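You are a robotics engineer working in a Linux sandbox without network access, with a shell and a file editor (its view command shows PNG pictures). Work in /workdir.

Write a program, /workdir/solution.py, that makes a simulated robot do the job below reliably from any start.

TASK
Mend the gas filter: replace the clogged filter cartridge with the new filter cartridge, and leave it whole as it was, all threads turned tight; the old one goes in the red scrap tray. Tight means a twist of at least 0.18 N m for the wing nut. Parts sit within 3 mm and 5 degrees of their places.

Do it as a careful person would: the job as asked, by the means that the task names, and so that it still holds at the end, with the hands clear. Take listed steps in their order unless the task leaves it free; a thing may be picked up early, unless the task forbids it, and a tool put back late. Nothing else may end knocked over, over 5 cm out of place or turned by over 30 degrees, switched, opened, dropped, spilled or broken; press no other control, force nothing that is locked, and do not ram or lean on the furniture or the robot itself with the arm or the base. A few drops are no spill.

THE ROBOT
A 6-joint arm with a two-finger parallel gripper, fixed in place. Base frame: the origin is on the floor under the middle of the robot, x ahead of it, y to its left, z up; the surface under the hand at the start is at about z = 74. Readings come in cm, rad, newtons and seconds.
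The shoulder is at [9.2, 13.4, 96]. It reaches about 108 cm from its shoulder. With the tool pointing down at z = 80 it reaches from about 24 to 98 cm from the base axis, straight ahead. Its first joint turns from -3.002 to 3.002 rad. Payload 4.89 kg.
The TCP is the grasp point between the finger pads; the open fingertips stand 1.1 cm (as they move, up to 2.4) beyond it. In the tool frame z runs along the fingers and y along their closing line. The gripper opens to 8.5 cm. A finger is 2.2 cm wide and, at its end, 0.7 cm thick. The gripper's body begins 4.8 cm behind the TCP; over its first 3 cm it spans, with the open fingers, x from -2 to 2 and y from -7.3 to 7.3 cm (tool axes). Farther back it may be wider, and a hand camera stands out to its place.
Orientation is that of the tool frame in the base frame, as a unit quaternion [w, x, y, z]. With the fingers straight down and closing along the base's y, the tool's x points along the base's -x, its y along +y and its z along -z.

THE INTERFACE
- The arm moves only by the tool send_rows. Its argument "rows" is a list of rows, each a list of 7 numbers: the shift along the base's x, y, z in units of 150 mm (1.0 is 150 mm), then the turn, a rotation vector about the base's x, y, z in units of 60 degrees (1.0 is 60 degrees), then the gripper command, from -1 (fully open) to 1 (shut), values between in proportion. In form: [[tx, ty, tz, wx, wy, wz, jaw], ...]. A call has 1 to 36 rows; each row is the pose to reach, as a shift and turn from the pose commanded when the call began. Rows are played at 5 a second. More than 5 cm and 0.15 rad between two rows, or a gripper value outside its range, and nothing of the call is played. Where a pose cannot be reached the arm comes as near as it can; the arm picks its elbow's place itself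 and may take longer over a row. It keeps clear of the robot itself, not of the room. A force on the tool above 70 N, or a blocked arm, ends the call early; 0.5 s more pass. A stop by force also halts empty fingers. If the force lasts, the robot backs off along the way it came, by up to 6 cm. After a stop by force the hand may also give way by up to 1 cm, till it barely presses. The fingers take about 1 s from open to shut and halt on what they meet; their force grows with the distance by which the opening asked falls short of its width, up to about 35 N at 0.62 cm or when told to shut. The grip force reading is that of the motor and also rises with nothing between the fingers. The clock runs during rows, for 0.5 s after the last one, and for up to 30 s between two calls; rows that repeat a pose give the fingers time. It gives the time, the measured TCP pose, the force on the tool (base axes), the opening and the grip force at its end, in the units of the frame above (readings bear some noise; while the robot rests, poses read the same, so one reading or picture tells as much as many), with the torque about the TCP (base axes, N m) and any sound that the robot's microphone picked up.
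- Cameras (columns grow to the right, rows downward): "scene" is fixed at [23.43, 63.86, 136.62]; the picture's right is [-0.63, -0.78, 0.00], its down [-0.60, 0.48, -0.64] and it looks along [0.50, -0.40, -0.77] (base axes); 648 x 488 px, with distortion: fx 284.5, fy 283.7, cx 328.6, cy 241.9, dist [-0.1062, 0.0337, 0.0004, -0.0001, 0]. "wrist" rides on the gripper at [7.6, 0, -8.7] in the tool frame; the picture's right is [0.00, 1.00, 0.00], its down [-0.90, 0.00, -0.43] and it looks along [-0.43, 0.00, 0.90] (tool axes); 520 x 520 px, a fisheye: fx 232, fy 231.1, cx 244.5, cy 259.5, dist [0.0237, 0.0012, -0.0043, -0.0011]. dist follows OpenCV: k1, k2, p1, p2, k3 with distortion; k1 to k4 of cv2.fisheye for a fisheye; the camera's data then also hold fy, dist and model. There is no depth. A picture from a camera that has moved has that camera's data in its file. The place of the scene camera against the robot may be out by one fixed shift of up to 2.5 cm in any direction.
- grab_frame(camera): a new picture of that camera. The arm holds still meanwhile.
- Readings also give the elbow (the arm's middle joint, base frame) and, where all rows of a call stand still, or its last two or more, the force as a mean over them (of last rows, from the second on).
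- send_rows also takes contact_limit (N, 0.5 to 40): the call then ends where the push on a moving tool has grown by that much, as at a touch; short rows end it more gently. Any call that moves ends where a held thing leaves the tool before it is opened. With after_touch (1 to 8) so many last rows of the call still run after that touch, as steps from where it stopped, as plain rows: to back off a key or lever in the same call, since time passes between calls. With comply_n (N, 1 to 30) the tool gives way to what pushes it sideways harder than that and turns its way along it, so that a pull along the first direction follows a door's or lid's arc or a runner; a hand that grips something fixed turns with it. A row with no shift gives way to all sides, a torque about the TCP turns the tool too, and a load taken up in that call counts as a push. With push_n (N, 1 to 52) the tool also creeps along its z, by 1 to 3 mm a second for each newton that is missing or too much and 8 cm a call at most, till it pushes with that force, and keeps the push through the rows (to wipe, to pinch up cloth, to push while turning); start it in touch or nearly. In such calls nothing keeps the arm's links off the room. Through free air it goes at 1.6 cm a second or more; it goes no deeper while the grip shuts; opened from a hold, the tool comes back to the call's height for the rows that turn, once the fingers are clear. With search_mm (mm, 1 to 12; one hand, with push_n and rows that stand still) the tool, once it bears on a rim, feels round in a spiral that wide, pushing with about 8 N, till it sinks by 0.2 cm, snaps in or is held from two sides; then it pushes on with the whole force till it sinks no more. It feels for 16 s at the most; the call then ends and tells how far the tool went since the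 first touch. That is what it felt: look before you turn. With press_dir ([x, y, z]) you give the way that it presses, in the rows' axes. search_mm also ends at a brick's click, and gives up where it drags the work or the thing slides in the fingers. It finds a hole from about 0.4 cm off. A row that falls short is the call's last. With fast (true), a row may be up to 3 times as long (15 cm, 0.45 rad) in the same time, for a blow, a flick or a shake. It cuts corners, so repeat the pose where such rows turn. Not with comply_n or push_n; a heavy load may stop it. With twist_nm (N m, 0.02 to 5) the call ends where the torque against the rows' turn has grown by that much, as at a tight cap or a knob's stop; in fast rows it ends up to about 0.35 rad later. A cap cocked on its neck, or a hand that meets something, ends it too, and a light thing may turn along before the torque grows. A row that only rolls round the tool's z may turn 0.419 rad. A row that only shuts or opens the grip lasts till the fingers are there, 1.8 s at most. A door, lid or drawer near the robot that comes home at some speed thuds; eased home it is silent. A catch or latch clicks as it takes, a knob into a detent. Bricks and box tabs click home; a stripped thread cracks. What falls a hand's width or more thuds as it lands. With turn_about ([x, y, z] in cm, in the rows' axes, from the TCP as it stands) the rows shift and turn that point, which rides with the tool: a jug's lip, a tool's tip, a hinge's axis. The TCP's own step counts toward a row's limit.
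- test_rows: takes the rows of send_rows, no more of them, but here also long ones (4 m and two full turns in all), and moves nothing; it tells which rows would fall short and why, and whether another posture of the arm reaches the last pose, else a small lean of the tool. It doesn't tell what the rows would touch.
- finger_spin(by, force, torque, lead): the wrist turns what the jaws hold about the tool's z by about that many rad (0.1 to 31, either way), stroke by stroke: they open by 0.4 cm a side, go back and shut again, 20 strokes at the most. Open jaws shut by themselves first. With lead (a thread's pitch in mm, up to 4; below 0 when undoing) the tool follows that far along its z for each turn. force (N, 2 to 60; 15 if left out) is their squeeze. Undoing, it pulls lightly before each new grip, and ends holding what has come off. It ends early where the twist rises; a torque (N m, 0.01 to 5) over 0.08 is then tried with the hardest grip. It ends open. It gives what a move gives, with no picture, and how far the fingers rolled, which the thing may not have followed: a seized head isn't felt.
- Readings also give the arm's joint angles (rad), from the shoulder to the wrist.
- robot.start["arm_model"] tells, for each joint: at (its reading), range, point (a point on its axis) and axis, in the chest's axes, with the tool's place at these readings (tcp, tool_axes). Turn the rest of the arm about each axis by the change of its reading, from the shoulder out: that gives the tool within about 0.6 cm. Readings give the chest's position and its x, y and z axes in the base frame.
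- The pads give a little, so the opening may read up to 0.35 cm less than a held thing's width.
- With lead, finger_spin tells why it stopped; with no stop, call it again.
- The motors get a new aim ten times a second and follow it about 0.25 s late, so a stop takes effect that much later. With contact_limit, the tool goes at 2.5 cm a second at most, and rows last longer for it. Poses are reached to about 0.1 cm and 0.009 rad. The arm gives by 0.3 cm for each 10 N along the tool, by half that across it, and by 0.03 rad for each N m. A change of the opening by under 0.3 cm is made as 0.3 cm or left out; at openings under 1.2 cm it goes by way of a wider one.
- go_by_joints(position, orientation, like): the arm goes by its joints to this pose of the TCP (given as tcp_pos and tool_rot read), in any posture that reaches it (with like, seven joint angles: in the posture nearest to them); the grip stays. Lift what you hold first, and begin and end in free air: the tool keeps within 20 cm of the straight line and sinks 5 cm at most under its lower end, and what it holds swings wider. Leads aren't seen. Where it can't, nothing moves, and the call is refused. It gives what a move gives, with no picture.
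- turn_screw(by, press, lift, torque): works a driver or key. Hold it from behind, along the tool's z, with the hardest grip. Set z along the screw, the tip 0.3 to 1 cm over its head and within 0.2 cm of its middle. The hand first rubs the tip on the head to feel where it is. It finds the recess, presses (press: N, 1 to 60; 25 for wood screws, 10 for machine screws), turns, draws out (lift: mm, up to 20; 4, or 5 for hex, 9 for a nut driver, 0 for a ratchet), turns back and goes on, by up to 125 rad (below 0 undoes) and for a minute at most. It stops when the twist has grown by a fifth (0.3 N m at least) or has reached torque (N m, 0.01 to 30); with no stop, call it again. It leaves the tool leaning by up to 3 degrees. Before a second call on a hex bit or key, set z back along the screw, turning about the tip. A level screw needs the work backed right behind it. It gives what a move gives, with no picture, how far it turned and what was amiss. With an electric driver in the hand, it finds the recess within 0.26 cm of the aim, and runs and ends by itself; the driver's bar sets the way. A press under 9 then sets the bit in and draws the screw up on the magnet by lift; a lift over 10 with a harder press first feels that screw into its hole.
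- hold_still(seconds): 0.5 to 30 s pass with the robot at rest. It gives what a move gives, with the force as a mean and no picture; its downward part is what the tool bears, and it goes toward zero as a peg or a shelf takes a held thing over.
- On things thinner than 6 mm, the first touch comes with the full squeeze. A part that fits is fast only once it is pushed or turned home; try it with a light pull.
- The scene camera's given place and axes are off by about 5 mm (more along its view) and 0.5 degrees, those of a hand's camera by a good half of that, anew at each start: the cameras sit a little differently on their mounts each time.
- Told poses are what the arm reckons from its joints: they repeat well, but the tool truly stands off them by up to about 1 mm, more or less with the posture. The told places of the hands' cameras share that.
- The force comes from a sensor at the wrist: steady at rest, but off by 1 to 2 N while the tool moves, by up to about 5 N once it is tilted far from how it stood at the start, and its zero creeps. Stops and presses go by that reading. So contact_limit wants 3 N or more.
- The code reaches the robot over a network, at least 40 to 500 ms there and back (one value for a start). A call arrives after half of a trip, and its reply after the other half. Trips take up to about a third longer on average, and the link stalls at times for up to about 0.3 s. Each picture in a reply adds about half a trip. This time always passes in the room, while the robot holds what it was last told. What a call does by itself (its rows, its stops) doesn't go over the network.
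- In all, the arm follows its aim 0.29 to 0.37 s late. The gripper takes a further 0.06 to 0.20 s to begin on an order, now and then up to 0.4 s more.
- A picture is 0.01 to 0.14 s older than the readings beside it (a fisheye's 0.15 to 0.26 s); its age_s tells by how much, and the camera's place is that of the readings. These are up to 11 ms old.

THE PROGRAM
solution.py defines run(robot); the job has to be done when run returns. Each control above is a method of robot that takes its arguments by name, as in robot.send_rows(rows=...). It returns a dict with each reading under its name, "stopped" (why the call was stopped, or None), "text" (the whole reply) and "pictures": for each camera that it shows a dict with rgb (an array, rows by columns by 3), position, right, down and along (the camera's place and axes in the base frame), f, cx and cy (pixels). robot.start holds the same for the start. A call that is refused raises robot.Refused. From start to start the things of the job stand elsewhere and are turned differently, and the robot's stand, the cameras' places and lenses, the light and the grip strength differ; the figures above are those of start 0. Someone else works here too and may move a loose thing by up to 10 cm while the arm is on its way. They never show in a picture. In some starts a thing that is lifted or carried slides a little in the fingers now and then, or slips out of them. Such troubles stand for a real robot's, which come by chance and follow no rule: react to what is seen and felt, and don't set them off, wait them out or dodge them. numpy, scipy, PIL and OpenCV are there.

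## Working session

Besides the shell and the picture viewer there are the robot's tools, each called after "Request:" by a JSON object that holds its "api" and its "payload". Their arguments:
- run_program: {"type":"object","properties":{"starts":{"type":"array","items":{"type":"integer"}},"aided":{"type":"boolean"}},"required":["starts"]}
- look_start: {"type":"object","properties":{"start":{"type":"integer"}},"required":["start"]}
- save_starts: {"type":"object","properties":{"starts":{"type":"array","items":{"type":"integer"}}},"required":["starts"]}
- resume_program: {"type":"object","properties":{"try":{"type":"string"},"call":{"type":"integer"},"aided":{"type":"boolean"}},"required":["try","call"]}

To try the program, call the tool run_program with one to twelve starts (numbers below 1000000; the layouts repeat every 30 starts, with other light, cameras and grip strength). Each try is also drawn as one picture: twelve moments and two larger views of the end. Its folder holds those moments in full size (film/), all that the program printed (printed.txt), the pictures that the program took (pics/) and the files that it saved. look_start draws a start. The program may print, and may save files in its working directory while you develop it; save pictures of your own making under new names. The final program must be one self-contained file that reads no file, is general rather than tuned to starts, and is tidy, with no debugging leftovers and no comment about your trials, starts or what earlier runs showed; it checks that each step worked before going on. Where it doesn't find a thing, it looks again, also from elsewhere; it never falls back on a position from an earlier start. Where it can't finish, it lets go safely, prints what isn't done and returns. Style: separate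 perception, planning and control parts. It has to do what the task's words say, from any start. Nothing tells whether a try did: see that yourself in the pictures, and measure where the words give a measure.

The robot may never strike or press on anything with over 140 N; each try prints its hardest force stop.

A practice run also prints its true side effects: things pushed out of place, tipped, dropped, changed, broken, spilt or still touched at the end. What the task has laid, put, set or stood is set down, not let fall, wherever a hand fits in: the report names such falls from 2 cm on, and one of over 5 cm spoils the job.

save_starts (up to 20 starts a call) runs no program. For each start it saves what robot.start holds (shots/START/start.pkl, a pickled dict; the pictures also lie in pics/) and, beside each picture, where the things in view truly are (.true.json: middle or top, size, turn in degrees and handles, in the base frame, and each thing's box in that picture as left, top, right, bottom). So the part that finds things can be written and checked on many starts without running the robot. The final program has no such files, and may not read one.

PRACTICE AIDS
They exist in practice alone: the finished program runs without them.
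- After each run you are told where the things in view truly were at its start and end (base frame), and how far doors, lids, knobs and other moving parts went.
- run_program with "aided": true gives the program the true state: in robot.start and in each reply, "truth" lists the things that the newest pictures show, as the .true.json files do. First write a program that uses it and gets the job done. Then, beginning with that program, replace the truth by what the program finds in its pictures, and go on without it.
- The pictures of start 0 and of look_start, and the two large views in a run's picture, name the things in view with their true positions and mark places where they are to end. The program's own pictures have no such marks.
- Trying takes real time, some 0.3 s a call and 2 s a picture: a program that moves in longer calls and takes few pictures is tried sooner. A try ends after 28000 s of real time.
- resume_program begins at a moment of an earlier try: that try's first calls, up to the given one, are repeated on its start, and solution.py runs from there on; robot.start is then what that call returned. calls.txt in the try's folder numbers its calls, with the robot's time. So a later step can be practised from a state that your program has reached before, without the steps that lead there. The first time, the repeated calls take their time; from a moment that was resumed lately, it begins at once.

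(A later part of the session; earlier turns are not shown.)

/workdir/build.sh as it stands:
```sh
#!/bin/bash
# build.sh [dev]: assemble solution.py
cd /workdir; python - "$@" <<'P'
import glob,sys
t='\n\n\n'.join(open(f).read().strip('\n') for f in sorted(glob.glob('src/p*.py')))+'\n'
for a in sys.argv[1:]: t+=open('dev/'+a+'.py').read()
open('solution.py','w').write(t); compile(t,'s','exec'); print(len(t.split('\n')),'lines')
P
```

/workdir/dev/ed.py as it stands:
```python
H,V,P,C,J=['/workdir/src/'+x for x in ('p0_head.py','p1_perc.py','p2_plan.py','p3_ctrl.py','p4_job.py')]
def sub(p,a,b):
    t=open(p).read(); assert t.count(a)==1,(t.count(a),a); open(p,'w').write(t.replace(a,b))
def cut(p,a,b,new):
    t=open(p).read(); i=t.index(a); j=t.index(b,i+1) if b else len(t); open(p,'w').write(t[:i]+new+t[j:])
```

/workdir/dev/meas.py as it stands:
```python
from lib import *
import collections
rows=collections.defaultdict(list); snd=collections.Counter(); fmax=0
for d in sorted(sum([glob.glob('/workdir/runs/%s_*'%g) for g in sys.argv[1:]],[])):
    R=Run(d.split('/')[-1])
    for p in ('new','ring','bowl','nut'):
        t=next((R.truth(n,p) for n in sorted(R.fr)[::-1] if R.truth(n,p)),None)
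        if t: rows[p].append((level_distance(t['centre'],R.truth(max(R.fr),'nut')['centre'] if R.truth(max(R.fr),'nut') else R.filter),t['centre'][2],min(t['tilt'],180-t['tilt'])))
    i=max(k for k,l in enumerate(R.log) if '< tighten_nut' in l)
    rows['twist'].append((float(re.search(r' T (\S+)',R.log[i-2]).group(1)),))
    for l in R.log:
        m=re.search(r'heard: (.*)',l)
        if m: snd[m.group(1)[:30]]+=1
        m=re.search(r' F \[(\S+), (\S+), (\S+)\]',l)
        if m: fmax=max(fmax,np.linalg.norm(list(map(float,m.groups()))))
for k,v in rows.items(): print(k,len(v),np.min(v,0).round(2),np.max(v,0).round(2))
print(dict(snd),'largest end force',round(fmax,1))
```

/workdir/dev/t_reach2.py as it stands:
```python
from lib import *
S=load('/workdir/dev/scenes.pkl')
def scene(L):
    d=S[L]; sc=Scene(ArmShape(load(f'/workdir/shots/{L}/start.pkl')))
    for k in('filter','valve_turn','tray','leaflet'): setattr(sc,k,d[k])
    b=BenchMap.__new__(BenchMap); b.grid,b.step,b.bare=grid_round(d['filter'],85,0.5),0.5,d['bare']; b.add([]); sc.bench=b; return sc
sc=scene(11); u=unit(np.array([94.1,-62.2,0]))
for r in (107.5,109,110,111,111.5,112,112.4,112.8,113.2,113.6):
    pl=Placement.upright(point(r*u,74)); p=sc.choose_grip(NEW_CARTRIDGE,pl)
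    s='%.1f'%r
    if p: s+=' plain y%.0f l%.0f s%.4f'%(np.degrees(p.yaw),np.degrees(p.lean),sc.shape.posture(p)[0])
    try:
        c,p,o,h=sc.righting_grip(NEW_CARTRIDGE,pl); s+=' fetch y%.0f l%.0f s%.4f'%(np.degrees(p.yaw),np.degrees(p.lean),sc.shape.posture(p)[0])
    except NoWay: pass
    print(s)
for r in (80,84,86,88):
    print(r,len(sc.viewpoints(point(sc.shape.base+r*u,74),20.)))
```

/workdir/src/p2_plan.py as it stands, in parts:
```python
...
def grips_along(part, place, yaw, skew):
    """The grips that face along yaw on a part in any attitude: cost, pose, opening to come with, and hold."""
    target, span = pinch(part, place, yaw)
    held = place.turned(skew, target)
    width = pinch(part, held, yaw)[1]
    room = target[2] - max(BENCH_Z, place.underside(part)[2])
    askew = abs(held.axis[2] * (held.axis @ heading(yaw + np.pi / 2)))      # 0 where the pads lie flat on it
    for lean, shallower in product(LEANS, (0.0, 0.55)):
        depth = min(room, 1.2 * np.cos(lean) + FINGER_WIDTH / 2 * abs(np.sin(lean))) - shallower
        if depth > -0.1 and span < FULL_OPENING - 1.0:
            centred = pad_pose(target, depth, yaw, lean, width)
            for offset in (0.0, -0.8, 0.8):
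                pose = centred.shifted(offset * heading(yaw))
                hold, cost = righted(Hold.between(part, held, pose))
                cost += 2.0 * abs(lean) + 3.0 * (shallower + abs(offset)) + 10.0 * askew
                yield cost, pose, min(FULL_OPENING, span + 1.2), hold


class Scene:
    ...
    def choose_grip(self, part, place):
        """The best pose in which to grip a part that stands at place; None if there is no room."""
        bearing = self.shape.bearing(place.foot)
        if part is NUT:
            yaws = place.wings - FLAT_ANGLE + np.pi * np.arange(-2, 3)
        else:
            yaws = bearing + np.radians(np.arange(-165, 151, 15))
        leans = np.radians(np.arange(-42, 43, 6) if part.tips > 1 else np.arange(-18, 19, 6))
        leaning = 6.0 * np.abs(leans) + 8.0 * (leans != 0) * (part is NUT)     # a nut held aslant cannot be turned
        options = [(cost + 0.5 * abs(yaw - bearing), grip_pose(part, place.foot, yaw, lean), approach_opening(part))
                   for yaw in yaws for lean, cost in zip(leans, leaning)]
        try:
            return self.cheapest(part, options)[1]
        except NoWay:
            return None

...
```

Request:
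{"api": "run_program", "payload": {"starts": [431], "aided": true}}

```text
start 431: the program ran to its end; ended at 58 s after 29 calls; force stops 0; side effects: none; picture: runs/049_start431/film.png
truly, at the start (base frame, cm): new filter cartridge middle [90.4, -58.1, 76.2], turned 53.0 degrees; filter bowl middle [60.0, -59.5, 81.3], turned -180.0 degrees; wing nut middle [60.0, -59.5, 85.4], turned -180.0 degrees; scrap top [33.3, -54.5, 74.4], turned 165.0 degrees; red scrap tray middle [33.3, -54.5, 75.5], turned 165.0 degrees
truly, at the end (base frame, cm): new filter cartridge middle [90.4, -58.1, 76.2], turned 53.0 degrees; filter bowl middle [60.0, -59.5, 81.3], turned -180.0 degrees; wing nut middle [60.0, -59.5, 85.4], turned -180.0 degrees; filter leaflet middle [55.9, -86.9, 87.3], turned 163.0 degrees
-35 42 108 0.9487 None [-0.02  0.05  0.01] 0.648
-35 42 110 0.9735 None [-0.   -0.02 -0.03] 0.461
-35 42 111 0.9859 None [-0.06  0.02  0.  ] 0.344
-35 42 111.5 0.9921 None [-0.03  0.01 -0.01] 0.251
-35 42 112 0.9983 None [-0.   -0.01 -0.01] 0.108
-35 42 112.5 1.0044 out of reach [-0.32  0.21 -0.03] 0.024
-35 42 113 1.0106 out of reach [-0.73  0.47  0.01] 0.024
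-35 42 113.5 1.0168 out of reach [-1.06  0.76 -0.01] 0.026
-42 48 108 0.9396 None [-0.09 -0.02  0.02] 0.702
-42 48 110 0.9644 None [-0.02 -0.03 -0.  ] 0.538
-42 48 111 0.9767 None [-0.08  0.    0.02] 0.436
-42 48 111.5 0.9829 None [-0.04 -0.01  0.02] 0.375
-42 48 112 0.9891 None [-0.03 -0.05 -0.  ] 0.293
-42 48 112.5 0.9953 None [-0.05 -0.06  0.05] 0.19
-42 48 113 1.0015 None [-0.12  0.07  0.04] 0.049
-42 48 113.5 1.0077 out of reach [-0.54  0.35  0.05] 0.049
```

```bash
cd /workdir; cat > /tmp/e.py <<'E'
from ed import *
sub(P,"np.arange(-42, 43, 6) if part.tips > 1","np.arange(-54, 49, 6) if part.tips > 1")
sub(P,"for offset in (0.0, -0.8, 0.8):","for offset in (0.0, -0.7, 0.7):")
E
PYTHONPATH=dev python /tmp/e.py; dev/py dev/t_reach2.py; (timeout 500 dev/py dev/t_plan.py 1 80 far | tail -8) ; ./build.sh logger; for s in 424 430 434; do echo == $s; grep -E "! (pick|park|put|fit)|> fetch|heard" runs/048_start$s/log.txt | cut -c1-100 | head -8; done
```

```text
107.5 plain y-50 l36 s0.9688 fetch y-45 l35 s0.9701
109.0 plain y-50 l42 s0.9730 fetch y120 l-50 s0.9790
110.0 plain y-50 l42 s0.9853 fetch y120 l-50 s0.9837
111.0 plain y-50 l48 s0.9894 fetch y120 l-50 s0.9959
111.5 plain y-50 l48 s0.9955 fetch y-210 l-40 s0.9922
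112.0
112.4
112.8
113.2
113.6
80 3
84 3
86 3
88 3
Counter({'ok': 80}) 0.7 3.0
2185 lines
== 424
 134 274.7     . 15 [48.97, 51.93, 89.19] y43 F [1.5, -0.3, 0.6] T 0.0 w 2.0 g 0.1 STOP stopped in r
 134 274.7   ! park PartLost 
 149 306.8     > fetch ring Pl([47.51 54.70 74.00] w11)
 217 464.1       . 16 [58.75, 50.48, 93.42] y44 F [1.7, -0.2, 0.4] T 0.0 w 2.79 g 0.0 STOP stopped i
 217 464.1   ! put_on_post PartLost 
 268 572.5       . 15 [40.6, 53.06, 89.25] y57 F [0.0, 0.1, 0.5] T 0.0 w 2.0 g 0.0 STOP stopped in r
 268 572.5   ! put_on_post PartLost 
 283 604.8     > fetch ring Pl([43.53 50.43 74.00] w6)
== 430
 126 231.5   ! pick_from_post PartLost 
 135 249.5     > fetch bowl Pl([59.98 39.18 78.96] w0 t10 h120)
== 434
 202 405.2   ! pick_from_bench PartLost 
 219 441.9     > fetch bowl Pl([58.78 40.63 74.00] w-23)
```

Request:
{"api": "run_program", "payload": {"starts": [435,436,437,438,439,440,441,442,443,461,491,521], "aided": true}}

```text
start 435: the program ran to its end; ended at 808 s after 426 calls; force stops 0; side effects: none; picture: runs/050_start435/film.png
truly, at the start (base frame, cm): new filter cartridge middle [66.2, 56.5, 76.2], turned 108.0 degrees; filter bowl middle [64.5, 45.0, 81.3], turned -90.0 degrees; wing nut middle [64.5, 45.0, 85.4], turned -90.0 degrees; scrap top [65.4, 18.5, 74.4], turned -100.0 degrees; red scrap tray middle [65.4, 18.5, 75.5], turned -100.0 degrees
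truly, at the end (base frame, cm): filter bowl middle [64.5, 45.0, 81.3], turned -87.0 degrees; wing nut middle [64.5, 45.0, 85.4], turned 81.0 degrees; clogged filter cartridge middle [65.1, 18.0, 76.6], turned -124.0 degrees; scrap top [65.4, 18.5, 74.4], turned -100.0 degrees; red scrap tray middle [65.4, 18.5, 75.5], turned -100.0 degrees; filter leaflet middle [85.5, 39.6, 87.3], turned -91.0 degrees
The filter is mended.

start 436: the program ran to its end; ended at 584 s after 325 calls; force stops 0; side effects: none; picture: runs/050_start436/film.png
truly, at the start (base frame, cm): new filter cartridge middle [52.1, 50.8, 76.2], turned 102.0 degrees; filter bowl middle [64.5, 40.0, 81.3], turned -90.0 degrees; wing nut middle [64.5, 40.0, 85.4], turned -90.0 degrees; scrap top [58.7, 16.6, 74.4], turned -121.0 degrees
truly, at the end (base frame, cm): filter bowl middle [64.5, 40.0, 81.3], turned -77.0 degrees; wing nut middle [64.5, 40.0, 85.4], turned -103.0 degrees; clogged filter cartridge middle [59.0, 16.5, 76.6], turned -135.0 degrees; scrap top [58.7, 16.6, 74.4], turned -121.0 degrees; red scrap tray middle [58.7, 16.6, 75.5], turned -121.0 degrees
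The filter is mended.

start 437: the program ran to its end; ended at 690 s after 324 calls; force stops 0; side effects: none; picture: runs/050_start437/film.png
truly, at the start (base frame, cm): new filter cartridge middle [63.3, 40.8, 76.2], turned -59.0 degrees; filter bowl middle [54.5, 45.0, 81.3], turned -90.0 degrees; wing nut middle [54.5, 45.0, 85.4], turned -90.0 degrees; scrap top [47.9, 18.4, 74.4], turned -51.0 degrees; red scrap tray middle [47.9, 18.4, 75.5], turned -51.0 degrees; ear defenders middle [90.0, -7.0, 78.1], turned -60.0 degrees
truly, at the end (base frame, cm): filter bowl middle [54.5, 45.0, 81.3], turned -77.0 degrees; wing nut middle [54.5, 45.0, 85.4], turned -100.0 degrees; clogged filter cartridge middle [48.5, 18.0, 76.6], turned -91.0 degrees; scrap top [47.9, 18.4, 74.4], turned -51.0 degrees; red scrap tray middle [47.9, 18.4, 75.5], turned -51.0 degrees
The filter is mended.

start 438: the program ran to its end; ended at 611 s after 327 calls; force stops 0; side effects: none; picture: runs/050_start438/film.png
truly, at the start (base frame, cm): new filter cartridge middle [67.9, -53.1, 76.2], turned 136.0 degrees; filter bowl middle [60.0, -64.5, 81.3], turned -180.0 degrees; wing nut middle [60.0, -64.5, 85.4], turned -180.0 degrees; scrap top [42.9, -61.2, 74.4], turned -157.0 degrees
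truly, at the end (base frame, cm): filter bowl middle [60.0, -64.5, 81.3], turned -151.0 degrees; wing nut middle [60.0, -64.5, 85.4], turned 170.0 degrees; clogged filter cartridge middle [43.1, -62.0, 76.6], turned 180.0 degrees; scrap top [42.9, -61.2, 74.4], turned -157.0 degrees; red scrap tray middle [42.9, -61.2, 75.5], turned -157.0 degrees; filter leaflet middle [66.9, -89.5, 87.3], turned -172.0 degrees
The filter is mended.

start 439: the program ran to its end; ended at 570 s after 323 calls; force stops 0; side effects: none; picture: runs/050_start439/film.png
truly, at the start (base frame, cm): new filter cartridge middle [59.4, 68.5, 76.2], turned -29.0 degrees; filter bowl middle [54.5, 50.0, 81.3], turned -90.0 degrees; wing nut middle [54.5, 50.0, 85.4], turned -90.0 degrees; scrap top [43.0, 26.4, 74.4], turned -78.0 degrees; red scrap tray middle [43.0, 26.4, 75.5], turned -78.0 degrees
truly, at the end (base frame, cm): filter bowl middle [54.5, 50.0, 81.3], turned -78.0 degrees; wing nut middle [54.5, 50.0, 85.4], turned -99.0 degrees; clogged filter cartridge middle [43.5, 26.5, 76.6], turned -90.0 degrees; scrap top [43.0, 26.4, 74.4], turned -78.0 degrees; red scrap tray middle [43.0, 26.4, 75.5], turned -78.0 degrees; filter leaflet middle [79.3, 49.5, 87.3], turned -75.0 degrees
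The filter is mended.

start 440: the program ran to its end; ended at 621 s after 321 calls; force stops 0; side effects: none; picture: runs/050_start440/film.png
truly, at the start (base frame, cm): new filter cartridge middle [59.7, 58.6, 76.2], turned -86.0 degrees; filter bowl middle [59.5, 45.0, 81.3], turned -90.0 degrees; wing nut middle [59.5, 45.0, 85.4], turned -90.0 degrees; scrap top [57.9, 25.1, 74.4], turned -87.0 degrees; red scrap tray middle [57.9, 25.1, 75.5], turned -87.0 degrees
truly, at the end (base frame, cm): filter bowl middle [59.5, 45.0, 81.3], turned -103.0 degrees; wing nut middle [59.5, 45.0, 85.4], turned -100.0 degrees; clogged filter cartridge middle [57.6, 25.0, 76.6], turned -105.0 degrees; scrap top [57.9, 25.1, 74.4], turned -87.0 degrees; red scrap tray middle [57.9, 25.1, 75.5], turned -87.0 degrees; filter leaflet middle [85.5, 39.1, 87.3], turned -78.0 degrees
The filter is mended.

start 441: the program ran to its end; ended at 753 s after 337 calls; force stops 0; side effects: none; picture: runs/050_start441/film.png
truly, at the start (base frame, cm): new filter cartridge middle [46.9, 24.8, 76.2], turned -11.0 degrees; filter bowl middle [59.5, 40.0, 81.3], turned -90.0 degrees; wing nut middle [59.5, 40.0, 85.4], turned -90.0 degrees; scrap top [58.3, 24.6, 74.4], turned -102.0 degrees; red scrap tray middle [58.3, 24.6, 75.5], turned -102.0 degrees; filter leaflet middle [83.0, 40.9, 87.3], turned -75.0 degrees
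truly, at the end (base frame, cm): filter bowl middle [59.5, 40.0, 81.3], turned -103.0 degrees; wing nut middle [59.5, 40.0, 85.4], turned 62.0 degrees; clogged filter cartridge middle [58.6, 24.5, 76.6], turned -120.0 degrees; scrap top [58.3, 24.6, 74.4], turned -102.0 degrees; red scrap tray middle [58.3, 24.6, 75.5], turned -102.0 degrees; filter leaflet middle [83.0, 40.9, 87.3], turned -75.0 degrees
The filter is mended.

start 442: the program ran to its end; ended at 689 s after 347 calls; force stops 0; side effects: none; picture: runs/050_start442/film.png
truly, at the start (base frame, cm): new filter cartridge middle [58.5, 61.5, 76.2], turned 13.0 degrees; filter bowl middle [59.5, 45.0, 81.3], turned -90.0 degrees; wing nut middle [59.5, 45.0, 85.4], turned -90.0 degrees; scrap top [48.9, 23.1, 74.4], turned -93.0 degrees
truly, at the end (base frame, cm): filter bowl middle [59.5, 45.0, 81.3], turned -78.0 degrees; wing nut middle [59.5, 45.0, 85.4], turned 79.0 degrees; clogged filter cartridge middle [49.1, 22.5, 76.6], turned -107.0 degrees; scrap top [48.9, 23.1, 74.4], turned -93.0 degrees; red scrap tray middle [48.9, 23.1, 75.5], turned -93.0 degrees
The filter is mended.

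start 443: the program ran to its end; ended at 854 s after 396 calls; force stops 0; side effects: none; picture: runs/050_start443/film.png
truly, at the start (base frame, cm): new filter cartridge middle [59.7, 82.4, 76.2], turned -76.0 degrees; filter bowl middle [64.5, 60.0, 81.3], turned -90.0 degrees; wing nut middle [64.5, 60.0, 85.4], turned -90.0 degrees; scrap top [55.0, 38.2, 74.4], turned -64.0 degrees
truly, at the end (base frame, cm): filter bowl middle [64.4, 60.0, 81.3], turned -85.0 degrees; wing nut middle [64.5, 60.0, 85.4], turned -101.0 degrees; clogged filter cartridge middle [55.5, 38.6, 76.6], turned -90.0 degrees; scrap top [55.0, 38.2, 74.4], turned -64.0 degrees; red scrap tray middle [55.0, 38.2, 75.5], turned -64.0 degrees
The filter is mended.

start 461: the program ran to its end; ended at 1102 s after 479 calls; force stops 0; side effects: none; picture: runs/050_start461/film.png
truly, at the start (base frame, cm): new filter cartridge middle [90.4, -58.1, 76.2], turned 53.0 degrees; filter bowl middle [60.0, -59.5, 81.3], turned -180.0 degrees; wing nut middle [60.0, -59.5, 85.4], turned -180.0 degrees; scrap top [33.3, -54.5, 74.4], turned 165.0 degrees
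truly, at the end (base frame, cm): filter bowl middle [60.0, -59.4, 81.3], turned 152.0 degrees; wing nut middle [60.0, -59.5, 85.4], turned -27.0 degrees; clogged filter cartridge middle [33.5, -54.6, 76.6], turned 148.0 degrees; scrap top [33.3, -54.5, 74.4], turned 165.0 degrees; red scrap tray middle [33.3, -54.5, 75.5], turned 165.0 degrees; filter leaflet middle [55.9, -86.9, 87.3], turned 163.0 degrees
The filter is mended.

start 491: the program ran to its end; ended at 654 s after 345 calls; force stops 0; side effects: none; picture: runs/050_start491/film.png
truly, at the start (base frame, cm): new filter cartridge middle [90.4, -58.1, 76.2], turned 53.0 degrees; filter bowl middle [60.0, -59.5, 81.3], turned -180.0 degrees; wing nut middle [60.0, -59.5, 85.4], turned -180.0 degrees; scrap top [33.3, -54.5, 74.4], turned 165.0 degrees; red scrap tray middle [33.3, -54.5, 75.5], turned 165.0 degrees
truly, at the end (base frame, cm): filter bowl middle [59.9, -59.5, 81.3], turned -180.0 degrees; wing nut middle [60.0, -59.5, 85.4], turned 169.0 degrees; clogged filter cartridge middle [33.0, -54.4, 76.6], turned 150.0 degrees; scrap top [33.3, -54.5, 74.4], turned 165.0 degrees; red scrap tray middle [33.3, -54.5, 75.5], turned 165.0 degrees; filter leaflet middle [55.9, -86.9, 87.3], turned 163.0 degrees
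The filter is mended.

start 521: the program ran to its end; ended at 608 s after 322 calls; force stops 0; side effects: none; picture: runs/050_start521/film.png
truly, at the start (base frame, cm): new filter cartridge middle [90.4, -58.1, 76.2], turned 53.0 degrees; filter bowl middle [60.0, -59.5, 81.3], turned -180.0 degrees; wing nut middle [60.0, -59.5, 85.4], turned -180.0 degrees; scrap top [33.3, -54.5, 74.4], turned 165.0 degrees
truly, at the end (base frame, cm): filter bowl middle [60.0, -59.5, 81.3], turned 176.0 degrees; wing nut middle [60.0, -59.5, 85.4], turned 170.0 degrees; clogged filter cartridge middle [33.5, -55.1, 76.6], turned 149.0 degrees; scrap top [33.3, -54.5, 74.4], turned 165.0 degrees; red scrap tray middle [33.3, -54.5, 75.5], turned 165.0 degrees; filter leaflet middle [55.9, -86.9, 87.3], turned 163.0 degrees
The filter is mended.
```

```bash
cd /workdir; dev/py dev/meas.py 050; for s in 435 441 443 461; do echo == $s; grep -E "! (pick|park|put|fit|rec)|> fetch|heard" runs/050_start$s/log.txt | sed -E 's/ +/ /g' | cut -c1-110 | head -12; done; for s in 441 461; do L=$(grep -n "> tighten_nut" runs/050_start$s/log.txt | tail -1 | cut -d: -f1); sed -n "$((L-4)),+26p" runs/050_start$s/log.txt | sed -E 's/ +/ /g'| cut -c1-130; done
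```

```text
new 12 [ 0.  80.6  0. ] [ 0.1 80.6  0. ]
ring 12 [ 0.  83.3  0. ] [ 0.1 83.3  0. ]
bowl 12 [ 0.  81.3  0. ] [ 0.1 81.3  0. ]
nut 12 [ 0.  85.4  0. ] [ 0.  85.4  0. ]
twist 12 [0.34] [0.44]
{'thud': 2} largest end force 11.0
== 435
 126 229.0 ! pick_from_post PartLost 
 244 452.1 ! pick_from_bench PartLost 
 270 502.3 . 11 [64.4, 45.04, 89.09] y90 F [0.8, 0.5, -1.2] T -0.05 w 0.59 g 0.0 STOP stopped in row 9: the he
 270 502.3 ! fit_nut PartLost 
 291 542.3 > fetch nut Pl([50.57 46.03 75.27] w-118 t116 h152)
== 441
== 443
 184 390.8 ! pick_from_bench PartLost 
 245 516.9 ! pick_from_bench PartLost 
 260 549.7 > fetch nut Pl([51.05 60.47 75.02] w-100 t92 h171)
== 461
 115 249.7 . 11 [59.94, -47.45, 83.85] y23 F [0.31, -0.5, -0.01] T 0.03 w 0.58 g 0.1 STOP stopped in row 11: t
 115 249.7 ! park PartLost 
 158 346.7 ! park PartLost 
 175 383.9 > fetch bowl Pl([44.99 -47.61 76.88] w77 t91 h167)
 179 399.3 ! recover PartLost 
 197 443.1 > fetch bowl Pl([45.01 -47.65 76.80] w76 t91 h165)
 200 453.4 ! recover PartLost 
 217 489.1 > fetch bowl Pl([45.02 -47.62 76.84] w77 t91 h167)
 242 555.4 > fetch bowl Pl([49.75 -38.87 76.79] w76 t91 h166)
 301 695.3 > turn_nut -1
 302 697.1 . 16 twist_n [59.42, 39.94, 87.07] y65 F [0.0, 0.8, -0.9] T -0.16 w 1.68 g 22.5 STOP stopped in row 4: the torque grew 
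 302 697.1 < turn_nut stopped in row 4: the torque grew by the amount asked; the commanded p
 302 697.1 < run_nut_down True
 302 697.1 > tighten_nut
 302 697.1 > regrip_nut -1
 303 699.0 . 1 [59.42, 39.94, 87.07] y65 F [-0.1, 0.36, -1.07] T -0.04 w 5.6 g 0.0 
 304 700.3 . 1 [59.42, 39.94, 87.07] y65 F [-0.14, 0.36, -1.08] T -0.04 w 5.6 g 0.2 
 305 702.1 . 3 [59.42, 39.94, 87.07] y65 F [-0.11, 0.27, -1.12] T -0.04 w 5.6 g 0.0 
 306 704.6 . 3 [59.45, 40.01, 87.05] y65 F [-1.46, 0.98, -0.61] T -0.02 w 1.68 g 22.4 
 306 704.6 < regrip_nut -1.12
 307 705.9 . 1 [59.45, 40.0, 87.05] y63 F [-1.2, 0.6, -1.1] T 0.1 w 1.68 g 22.7 
 308 707.6 . 3 [59.45, 40.0, 87.05] y63 F [-0.8, 0.18, -1.31] T 0.04 w 1.68 g 22.5 
 309 709.0 . 1 [59.45, 40.01, 87.05] y60 F [-0.3, -0.3, -1.2] T 0.14 w 1.68 g 22.7 
 310 710.7 . 3 [59.45, 40.01, 87.05] y60 F [-0.08, -0.16, -1.23] T 0.04 w 1.68 g 22.7 
 311 712.0 . 1 [59.45, 40.01, 87.05] y57 F [0.4, 0.0, -1.2] T 0.17 w 1.68 g 22.9 
 312 713.7 . 3 [59.45, 40.01, 87.05] y57 F [-0.23, -0.01, -0.83] T 0.05 w 1.68 g 22.2 
 313 715.0 . 1 [59.46, 40.01, 87.05] y55 F [-0.8, -0.2, -0.8] T 0.2 w 1.68 g 23.0 
 314 716.8 . 3 [59.46, 40.01, 87.05] y54 F [-0.73, 0.05, -0.84] T 0.07 w 1.68 g 22.2 
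 315 718.1 . 1 [59.45, 40.01, 87.05] y52 F [-0.9, -0.5, -0.8] T 0.22 w 1.72 g 23.4 
 316 719.8 . 3 [59.45, 40.01, 87.05] y52 F [-0.77, -0.44, -0.92] T 0.08 w 1.72 g 23.2 
 317 721.2 . 1 [59.44, 40.0, 87.05] y49 F [-0.5, -0.3, -1.1] T 0.24 w 1.72 g 22.9 
 318 722.9 . 3 [59.44, 40.0, 87.05] y49 F [-0.33, -0.57, -0.85] T 0.2 w 1.72 g 23.0 
 319 724.2 . 1 [59.44, 40.0, 87.05] y46 F [-0.8, -0.7, -0.6] T 0.3 w 1.72 g 23.0 
 320 725.9 . 3 [59.44, 40.0, 87.05] y46 F [-0.59, -0.32, -0.71] T 0.1 w 1.72 g 23.5 
 321 727.3 . 1 [59.44, 40.0, 87.05] y44 F [-0.5, -0.1, -0.3] T 0.35 w 1.72 g 23.4 
 322 729.0 . 3 [59.44, 40.0, 87.05] y43 F [-0.04, 0.23, -0.62] T 0.12 w 1.72 g 23.6 
 447 1050.1 > turn_nut -1
 448 1051.8 . 16 twist_n [59.94, -59.49, 87.16] y-28 F [-1.6, -0.5, 0.5] T -0.15 w 1.69 g 31.9 STOP stopped in row 4: the torque g
 448 1051.8 < turn_nut stopped in row 4: the torque grew by the amount asked; the commanded p
 448 1051.8 < run_nut_down True
 448 1051.8 > tighten_nut
 448 1051.8 > regrip_nut -1
 449 1053.9 . 1 [59.97, -59.49, 87.17] y-27 F [-0.49, 0.32, 0.12] T 0.01 w 5.54 g 0.1 
 450 1055.2 . 1 [59.98, -59.49, 87.18] y-27 F [-0.27, 0.32, 0.07] T 0.01 w 5.54 g 0.0 
 451 1056.9 . 3 [59.98, -59.49, 87.18] y-27 F [-0.29, 0.35, 0.03] T 0.0 w 5.54 g 0.1 
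 452 1059.4 . 3 [60.02, -59.53, 87.2] y-27 F [0.77, 0.29, 0.37] T 0.0 w 1.69 g 36.2 
 452 1059.4 < regrip_nut 0.03
 453 1060.7 . 1 [60.01, -59.53, 87.2] y-30 F [-0.1, 0.8, 0.2] T 0.19 w 1.69 g 36.3 
 454 1062.5 . 3 [60.01, -59.53, 87.2] y-30 F [-0.47, 0.69, 0.06] T 0.09 w 1.69 g 36.4 
 455 1063.8 . 1 [60.01, -59.53, 87.2] y-33 F [0.0, 0.0, -0.3] T 0.21 w 1.69 g 35.8 
 456 1065.5 . 3 [60.01, -59.53, 87.2] y-33 F [0.17, 0.3, -0.11] T 0.08 w 1.69 g 35.8 
 457 1066.8 . 1 [60.02, -59.54, 87.2] y-36 F [-0.1, 0.5, -0.3] T 0.27 w 1.69 g 36.4 
 458 1068.5 . 3 [60.01, -59.54, 87.2] y-36 F [-0.06, 0.25, -0.11] T 0.12 w 1.69 g 36.7 
 459 1069.8 . 1 [60.02, -59.54, 87.2] y-38 F [-0.2, 0.3, 0.0] T 0.3 w 1.69 g 36.1 
 460 1071.5 . 3 [60.02, -59.54, 87.19] y-39 F [-0.06, 0.3, 0.13] T 0.09 w 1.69 g 36.9 
 461 1072.7 . 1 [60.02, -59.54, 87.19] y-41 F [0.0, 0.5, 0.3] T 0.36 w 1.69 g 36.0 
 462 1074.4 . 3 [60.02, -59.54, 87.19] y-41 F [-0.07, 0.66, 0.46] T 0.18 w 1.69 g 36.5 
 463 1075.7 . 1 [60.01, -59.54, 87.19] y-44 F [-0.5, 0.7, 0.5] T 0.38 w 1.73 g 36.5 
 464 1077.5 . 3 [60.01, -59.54, 87.19] y-44 F [-0.28, 0.36, 0.38] T 0.18 w 1.73 g 36.9 
 465 1078.9 . 1 [60.01, -59.53, 87.19] y-47 F [-0.4, 0.9, 0.0] T 0.42 w 1.73 g 36.3 
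 466 1080.6 . 3 [60.01, -59.53, 87.19] y-47 F [-0.55, 1.0, 0.32] T 0.19 w 1.73 g 36.5 
 467 1082.0 . 1 [60.0, -59.53, 87.19] y-49 F [-0.1, 0.8, 0.5] T 0.5 w 1.73 g 36.8 
 468 1083.7 . 3 [60.0, -59.53, 87.19] y-50 F [-0.02, 0.77, 0.37] T 0.3 w 1.73 g 36.3 
```

```bash
cd /workdir; ./build.sh; rm -rf src_v5; cp -r src src_v5; awk 'length>120' solution.py; grep -nE "truth|open\(|pickle|print\(|start[0-9]|TODO|debug|trial|practice" solution.py; python -m pyflakes solution.py 2>/dev/null; python - <<'E'
import ast,re
t=open('/workdir/solution.py').read(); m=ast.parse(t)
names=[n.name for n in ast.walk(m) if isinstance(n,(ast.FunctionDef,ast.ClassDef))]
names+=[x.id for n in m.body if isinstance(n,ast.Assign) for tg in n.targets for x in ast.walk(tg) if isinstance(x,ast.Name)]
print('unused:',[n for n in set(names) if len(re.findall(r'\b'+n+r'\b',t))<2])
E
md5sum solution.py
```

```text
2109 lines
656:        def misses(trial):
657:            return ((view.project(outline(part, place_of(trial), view.eye)[0]) - found) * normals).sum(1)
659:        def residuals(trial):
660:            miss = misses(trial)
661:            return np.concatenate([2.0 * weights * miss / (1 + (miss / 0.6) ** 2) ** 0.35, trial / spreads])
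810:                trial = score(values + move)
811:                if trial > best + 1e-4:
812:                    best, values, improved = trial, values + move, True
2106:            print(f"Stopped: {error}. Not done: " + "; ".join(name for name, _ in steps[index:]) + ".")
2108:    print("The filter is mended.")
unused: ['run']
113f59f939ea04c1fe3cb4eab6bdafb5  solution.py
```

Request:
{"api": "run_program", "payload": {"starts": [1032,1033,1034,1035,1036,1037,1038,1039,1040,1041,1042,1043]}}

```text
start 1032: the program ran to its end; ended at 606 s after 332 calls; force stops 0; side effects: none; picture: runs/051_start1032/film.png
truly, at the start (base frame, cm): new filter cartridge middle [45.4, 55.3, 76.2], turned 32.0 degrees; filter bowl middle [54.5, 50.0, 81.3], turned -90.0 degrees; wing nut middle [54.5, 50.0, 85.4], turned -90.0 degrees; scrap top [52.2, 26.9, 74.4], turned -109.0 degrees
truly, at the end (base frame, cm): filter bowl middle [54.5, 50.0, 81.3], turned -78.0 degrees; wing nut middle [54.5, 50.0, 85.4], turned 80.0 degrees; clogged filter cartridge middle [52.5, 26.9, 76.6], turned -120.0 degrees; scrap top [52.2, 26.9, 74.4], turned -109.0 degrees; red scrap tray middle [52.2, 26.9, 75.5], turned -109.0 degrees; filter leaflet middle [76.4, 61.4, 87.3], turned -73.0 degrees
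The filter is mended.

start 1033: the program ran to its end; ended at 726 s after 325 calls; force stops 0; side effects: none; picture: runs/051_start1033/film.png
truly, at the start (base frame, cm): new filter cartridge middle [59.7, -50.0, 76.2], turned 160.0 degrees; filter bowl middle [60.0, -64.5, 81.3], turned -180.0 degrees; wing nut middle [60.0, -64.5, 85.4], turned -180.0 degrees; scrap top [38.2, -53.3, 74.4], turned -158.0 degrees
truly, at the end (base frame, cm): filter bowl middle [59.9, -64.5, 81.3], turned 179.0 degrees; wing nut middle [60.0, -64.5, 85.4], turned 166.0 degrees; clogged filter cartridge middle [38.0, -53.5, 76.6], turned 180.0 degrees; scrap top [38.2, -53.3, 74.4], turned -158.0 degrees; red scrap tray middle [38.2, -53.3, 75.5], turned -158.0 degrees
The filter is mended.

start 1034: the program ran to its end; ended at 640 s after 326 calls; force stops 0; side effects: none; picture: runs/051_start1034/film.png
truly, at the start (base frame, cm): new filter cartridge middle [70.9, 62.6, 76.2], turned 108.0 degrees; filter bowl middle [59.5, 55.0, 81.3], turned -90.0 degrees; wing nut middle [59.5, 55.0, 85.4], turned -90.0 degrees; scrap top [59.8, 28.6, 74.4], turned -74.0 degrees; red scrap tray middle [59.8, 28.6, 75.5], turned -74.0 degrees
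truly, at the end (base frame, cm): filter bowl middle [59.5, 55.0, 81.3], turned -87.0 degrees; wing nut middle [59.5, 55.0, 85.4], turned -102.0 degrees; clogged filter cartridge middle [60.0, 28.5, 76.6], turned -90.0 degrees; scrap top [59.8, 28.6, 74.4], turned -74.0 degrees; red scrap tray middle [59.8, 28.6, 75.5], turned -74.0 degrees; filter leaflet middle [91.3, 47.7, 87.3], turned -93.0 degrees
The filter is mended.

start 1035: the program ran to its end; ended at 621 s after 325 calls; force stops 0; side effects: none; picture: runs/051_start1035/film.png
truly, at the start (base frame, cm): new filter cartridge middle [66.2, 56.5, 76.2], turned 108.0 degrees; filter bowl middle [64.5, 45.0, 81.3], turned -90.0 degrees; wing nut middle [64.5, 45.0, 85.4], turned -90.0 degrees; scrap top [65.4, 18.5, 74.4], turned -100.0 degrees
truly, at the end (base frame, cm): filter bowl middle [64.5, 45.0, 81.3], turned -87.0 degrees; wing nut middle [64.5, 45.0, 85.4], turned -105.0 degrees; clogged filter cartridge middle [66.0, 18.6, 76.6], turned -121.0 degrees; scrap top [65.4, 18.5, 74.4], turned -100.0 degrees; red scrap tray middle [65.4, 18.5, 75.5], turned -100.0 degrees; filter leaflet middle [85.5, 39.6, 87.3], turned -91.0 degrees
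The filter is mended.

start 1036: the program ran to its end; ended at 682 s after 361 calls; force stops 0; side effects: none; picture: runs/051_start1036/film.png
truly, at the start (base frame, cm): new filter cartridge middle [52.1, 50.8, 76.2], turned 102.0 degrees; filter bowl middle [64.5, 40.0, 81.3], turned -90.0 degrees; wing nut middle [64.5, 40.0, 85.4], turned -90.0 degrees; scrap top [58.7, 16.6, 74.4], turned -121.0 degrees; red scrap tray middle [58.7, 16.6, 75.5], turned -121.0 degrees
truly, at the end (base frame, cm): filter bowl middle [64.5, 40.0, 81.3], turned -78.0 degrees; wing nut middle [64.5, 40.0, 85.4], turned -102.0 degrees; clogged filter cartridge middle [59.0, 16.0, 76.6], turned -138.0 degrees; scrap top [58.7, 16.6, 74.4], turned -121.0 degrees; red scrap tray middle [58.7, 16.6, 75.5], turned -121.0 degrees
The filter is mended.

start 1037: the program ran to its end; ended at 570 s after 323 calls; force stops 0; side effects: none; picture: runs/051_start1037/film.png
truly, at the start (base frame, cm): new filter cartridge middle [63.3, 40.8, 76.2], turned -59.0 degrees; filter bowl middle [54.5, 45.0, 81.3], turned -90.0 degrees; wing nut middle [54.5, 45.0, 85.4], turned -90.0 degrees; scrap top [47.9, 18.4, 74.4], turned -51.0 degrees
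truly, at the end (base frame, cm): filter bowl middle [54.5, 45.1, 81.3], turned -77.0 degrees; wing nut middle [54.5, 45.0, 85.4], turned -98.0 degrees; clogged filter cartridge middle [48.0, 18.5, 76.6], turned -90.0 degrees; scrap top [47.9, 18.4, 74.4], turned -51.0 degrees; red scrap tray middle [47.9, 18.4, 75.5], turned -51.0 degrees
The filter is mended.

start 1038: the program ran to its end; ended at 752 s after 342 calls; force stops 0; side effects: none; picture: runs/051_start1038/film.png
truly, at the start (base frame, cm): new filter cartridge middle [67.9, -53.1, 76.2], turned 136.0 degrees; filter bowl middle [60.0, -64.5, 81.3], turned -180.0 degrees; wing nut middle [60.0, -64.5, 85.4], turned -180.0 degrees; scrap top [42.9, -61.2, 74.4], turned -157.0 degrees; red scrap tray middle [42.9, -61.2, 75.5], turned -157.0 degrees
truly, at the end (base frame, cm): filter bowl middle [60.0, -64.5, 81.3], turned -159.0 degrees; clogged filter cartridge middle [42.9, -61.4, 76.6], turned 180.0 degrees; scrap top [42.9, -61.2, 74.4], turned -157.0 degrees; red scrap tray middle [42.9, -61.2, 75.5], turned -157.0 degrees; filter leaflet middle [66.9, -89.5, 87.3], turned -172.0 degrees
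The filter is mended.

start 1039: the program ran to its end; ended at 713 s after 354 calls; force stops 0; side effects: none; picture: runs/051_start1039/film.png
truly, at the start (base frame, cm): new filter cartridge middle [59.4, 68.5, 76.2], turned -29.0 degrees; filter bowl middle [54.5, 50.0, 81.3], turned -90.0 degrees; wing nut middle [54.5, 50.0, 85.4], turned -90.0 degrees; scrap top [43.0, 26.4, 74.4], turned -78.0 degrees
truly, at the end (base frame, cm): filter bowl middle [54.5, 50.0, 81.3], turned -56.0 degrees; wing nut middle [54.5, 50.0, 85.4], turned -158.0 degrees; clogged filter cartridge middle [43.0, 26.4, 76.6], turned -105.0 degrees; scrap top [43.0, 26.4, 74.4], turned -78.0 degrees; red scrap tray middle [43.0, 26.4, 75.5], turned -78.0 degrees
The filter is mended.

start 1040: the program ran to its end; ended at 689 s after 336 calls; force stops 0; side effects: none; picture: runs/051_start1040/film.png
truly, at the start (base frame, cm): new filter cartridge middle [59.7, 58.6, 76.2], turned -86.0 degrees; filter bowl middle [59.5, 45.0, 81.3], turned -90.0 degrees; wing nut middle [59.5, 45.0, 85.4], turned -90.0 degrees; scrap top [57.9, 25.1, 74.4], turned -87.0 degrees; red scrap tray middle [57.9, 25.1, 75.5], turned -87.0 degrees
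truly, at the end (base frame, cm): filter bowl middle [59.5, 45.0, 81.3], turned -103.0 degrees; wing nut middle [59.5, 45.0, 85.4], turned -98.0 degrees; clogged filter cartridge middle [58.0, 25.5, 76.6], turned -106.0 degrees; scrap top [57.9, 25.1, 74.4], turned -87.0 degrees; red scrap tray middle [57.9, 25.1, 75.5], turned -87.0 degrees; filter leaflet middle [85.5, 39.1, 87.3], turned -78.0 degrees
The filter is mended.

start 1041: the program ran to its end; ended at 601 s after 322 calls; force stops 0; side effects: none; picture: runs/051_start1041/film.png
truly, at the start (base frame, cm): new filter cartridge middle [46.9, 24.8, 76.2], turned -11.0 degrees; filter bowl middle [59.5, 40.0, 81.3], turned -90.0 degrees; wing nut middle [59.5, 40.0, 85.4], turned -90.0 degrees; scrap top [58.3, 24.6, 74.4], turned -102.0 degrees
truly, at the end (base frame, cm): filter bowl middle [59.5, 40.0, 81.3], turned -103.0 degrees; wing nut middle [59.5, 40.0, 85.4], turned -99.0 degrees; clogged filter cartridge middle [58.3, 24.4, 76.6], turned -111.0 degrees; scrap top [58.3, 24.6, 74.4], turned -102.0 degrees; red scrap tray middle [58.3, 24.6, 75.5], turned -102.0 degrees; filter leaflet middle [83.0, 40.9, 87.3], turned -75.0 degrees
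The filter is mended.

start 1042: the program ran to its end; ended at 672 s after 339 calls; force stops 0; side effects: none; picture: runs/051_start1042/film.png
truly, at the start (base frame, cm): new filter cartridge middle [58.5, 61.5, 76.2], turned 13.0 degrees; filter bowl middle [59.5, 45.0, 81.3], turned -90.0 degrees; wing nut middle [59.5, 45.0, 85.4], turned -90.0 degrees; scrap top [48.9, 23.1, 74.4], turned -93.0 degrees; red scrap tray middle [48.9, 23.1, 75.5], turned -93.0 degrees
truly, at the end (base frame, cm): filter bowl middle [59.5, 45.0, 81.3], turned -75.0 degrees; wing nut middle [59.5, 45.0, 85.4], turned 73.0 degrees; clogged filter cartridge middle [49.1, 22.9, 76.6], turned -105.0 degrees; scrap top [48.9, 23.1, 74.4], turned -93.0 degrees; red scrap tray middle [48.9, 23.1, 75.5], turned -93.0 degrees
The filter is mended.

start 1043: the program ran to its end; ended at 601 s after 328 calls; force stops 0; side effects: none; picture: runs/051_start1043/film.png
truly, at the start (base frame, cm): new filter cartridge middle [59.7, 82.4, 76.2], turned -76.0 degrees; filter bowl middle [64.5, 60.0, 81.3], turned -90.0 degrees; wing nut middle [64.5, 60.0, 85.4], turned -90.0 degrees; scrap top [55.0, 38.2, 74.4], turned -64.0 degrees
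truly, at the end (base frame, cm): filter bowl middle [64.5, 60.0, 81.3], turned -80.0 degrees; wing nut middle [64.5, 60.0, 85.4], turned 80.0 degrees; clogged filter cartridge middle [55.5, 39.0, 76.6], turned -89.0 degrees; scrap top [55.0, 38.2, 74.4], turned -64.0 degrees; red scrap tray middle [55.0, 38.2, 75.5], turned -64.0 degrees
The filter is mended.
```

View /workdir/runs/051_start1038/film.png

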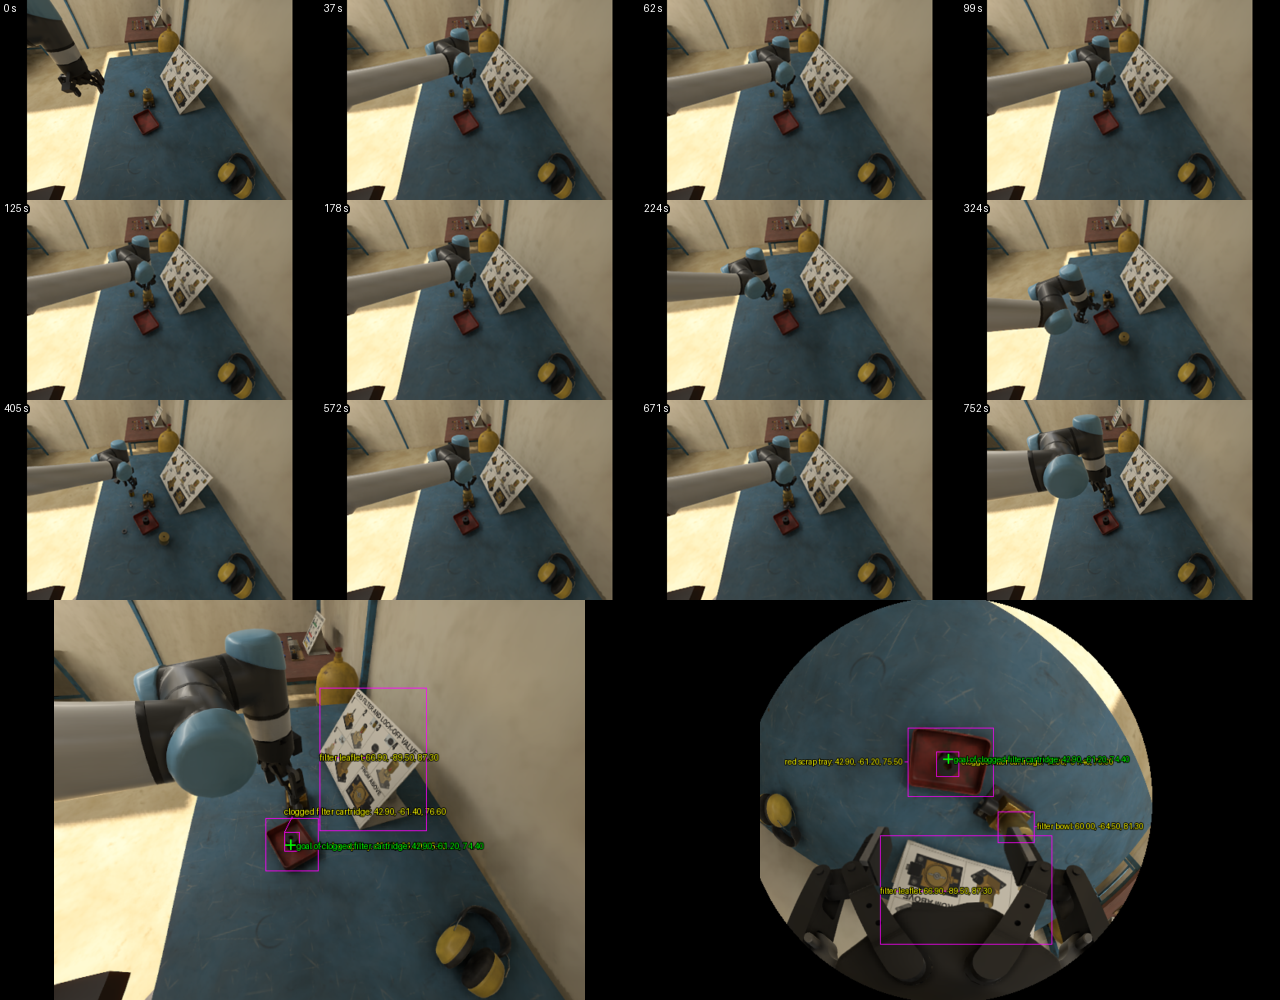

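```bash
cd /workdir; ls runs/051_start1039 runs/051_start1039/pics | head -20; tail -100 runs/051_start1039/calls.txt | cut -c1-160 | awk 'NR%1==0' | tail -75; cat dev/sheet.py
```

```text
runs/051_start1039:
calls.txt
film
film.png
pics
printed.txt
solution.py

runs/051_start1039/pics:
000_scene.json
000_scene.png
000_wrist.json
000_wrist.png
003_wrist.json
003_wrist.png
006_wrist.json
006_wrist.png
008_wrist.json
008_wrist.png
011_wrist.json
280 567.3 s send_rows
281 568.9 s send_rows
282 571.3 s send_rows
283 572.8 s send_rows
284 575.0 s send_rows
285 579.0 s send_rows
286 580.6 s send_rows
287 583.0 s send_rows
288 584.4 s send_rows
289 586.6 s send_rows
290 590.6 s send_rows
291 592.2 s send_rows
292 594.7 s send_rows
293 596.1 s send_rows
294 598.3 s send_rows
295 602.3 s send_rows
296 604.3 s send_rows
297 606.8 s send_rows
298 608.2 s send_rows
299 610.4 s send_rows
300 614.4 s send_rows
301 616.0 s send_rows
302 618.4 s send_rows
303 619.8 s send_rows
304 622.0 s send_rows
305 626.1 s send_rows
306 627.7 s send_rows
307 630.1 s send_rows
308 631.5 s send_rows
309 633.7 s send_rows
310 637.7 s send_rows
311 639.3 s send_rows
312 641.8 s send_rows
313 643.2 s send_rows
314 645.4 s send_rows
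315 649.4 s send_rows
316 651.0 s send_rows
317 653.4 s send_rows
318 654.8 s send_rows
319 657.2 s send_rows
320 661.2 s send_rows
321 663.3 s send_rows
322 665.7 s send_rows
323 667.1 s send_rows
324 669.3 s send_rows
325 671.6 s send_rows
326 673.2 s send_rows
327 675.8 s send_rows
328 677.2 s send_rows
329 679.4 s send_rows
330 680.4 s send_rows
331 681.8 s send_rows
332 682.8 s send_rows
333 684.2 s send_rows
334 685.2 s send_rows
335 686.7 s send_rows
336 687.7 s send_rows
337 689.1 s send_rows
338 690.1 s send_rows
339 691.5 s send_rows
340 692.5 s send_rows
341 693.9 s send_rows
342 694.9 s send_rows
343 696.4 s send_rows
344 697.4 s send_rows
345 698.8 s send_rows
346 699.8 s send_rows
347 701.2 s send_rows
348 702.2 s send_rows
349 703.4 s send_rows
350 704.8 s send_rows
351 706.2 s send_rows
352 706.4 s grab_frame
353 712.8 s send_rows
354 713.0 s grab_frame
import sys,glob,cv2,numpy as np
d=sys.argv[1]; a,b,st=map(int,sys.argv[2:5]); S=int(sys.argv[5]) if len(sys.argv)>5 else 210
fs=sorted(glob.glob('/workdir/runs/%s/pics/*wrist.*g'%d))[a:b:st]
ims=[]
for f in fs:
    im=cv2.resize(cv2.imread(f),(S,S),interpolation=cv2.INTER_AREA); cv2.putText(im,f.split('/')[-1][:4],(2,14),0,0.5,(0,255,255),1); ims.append(im)
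W=1260//S
while len(ims)%W: ims.append(np.zeros((S,S,3),np.uint8))
cv2.imwrite('/tmp/a.png',np.vstack([np.hstack(ims[i:i+W]) for i in range(0,len(ims),W)])); print(len(fs))
```

```bash
cd /workdir; cat > dev/last.py <<'E'
import sys,glob,cv2,numpy as np
ims=[]
for d in sorted(sum([glob.glob('/workdir/runs/%s*'%a) for a in sys.argv[1:]],[])):
    f=sorted(glob.glob(d+'/pics/*wrist.png'))[-2]; im=cv2.imread(f)[130:370,125:365]
    im=(255*(im/255.)**0.7).astype(np.uint8); im=cv2.resize(im,(300,300),interpolation=cv2.INTER_CUBIC); cv2.putText(im,d[-4:],(2,14),0,0.5,(0,255,255),1); ims.append(im)
while len(ims)%4: ims.append(ims[0]*0)
cv2.imwrite('/tmp/a.png',np.vstack([np.hstack(ims[i:i+4]) for i in range(0,len(ims),4)]))
E
python dev/last.py 051; python dev/sheet.py 051_start1039 10 60 1 180; cp /tmp/a.png /tmp/b.png;  python dev/last.py 051
```

```text
50
```

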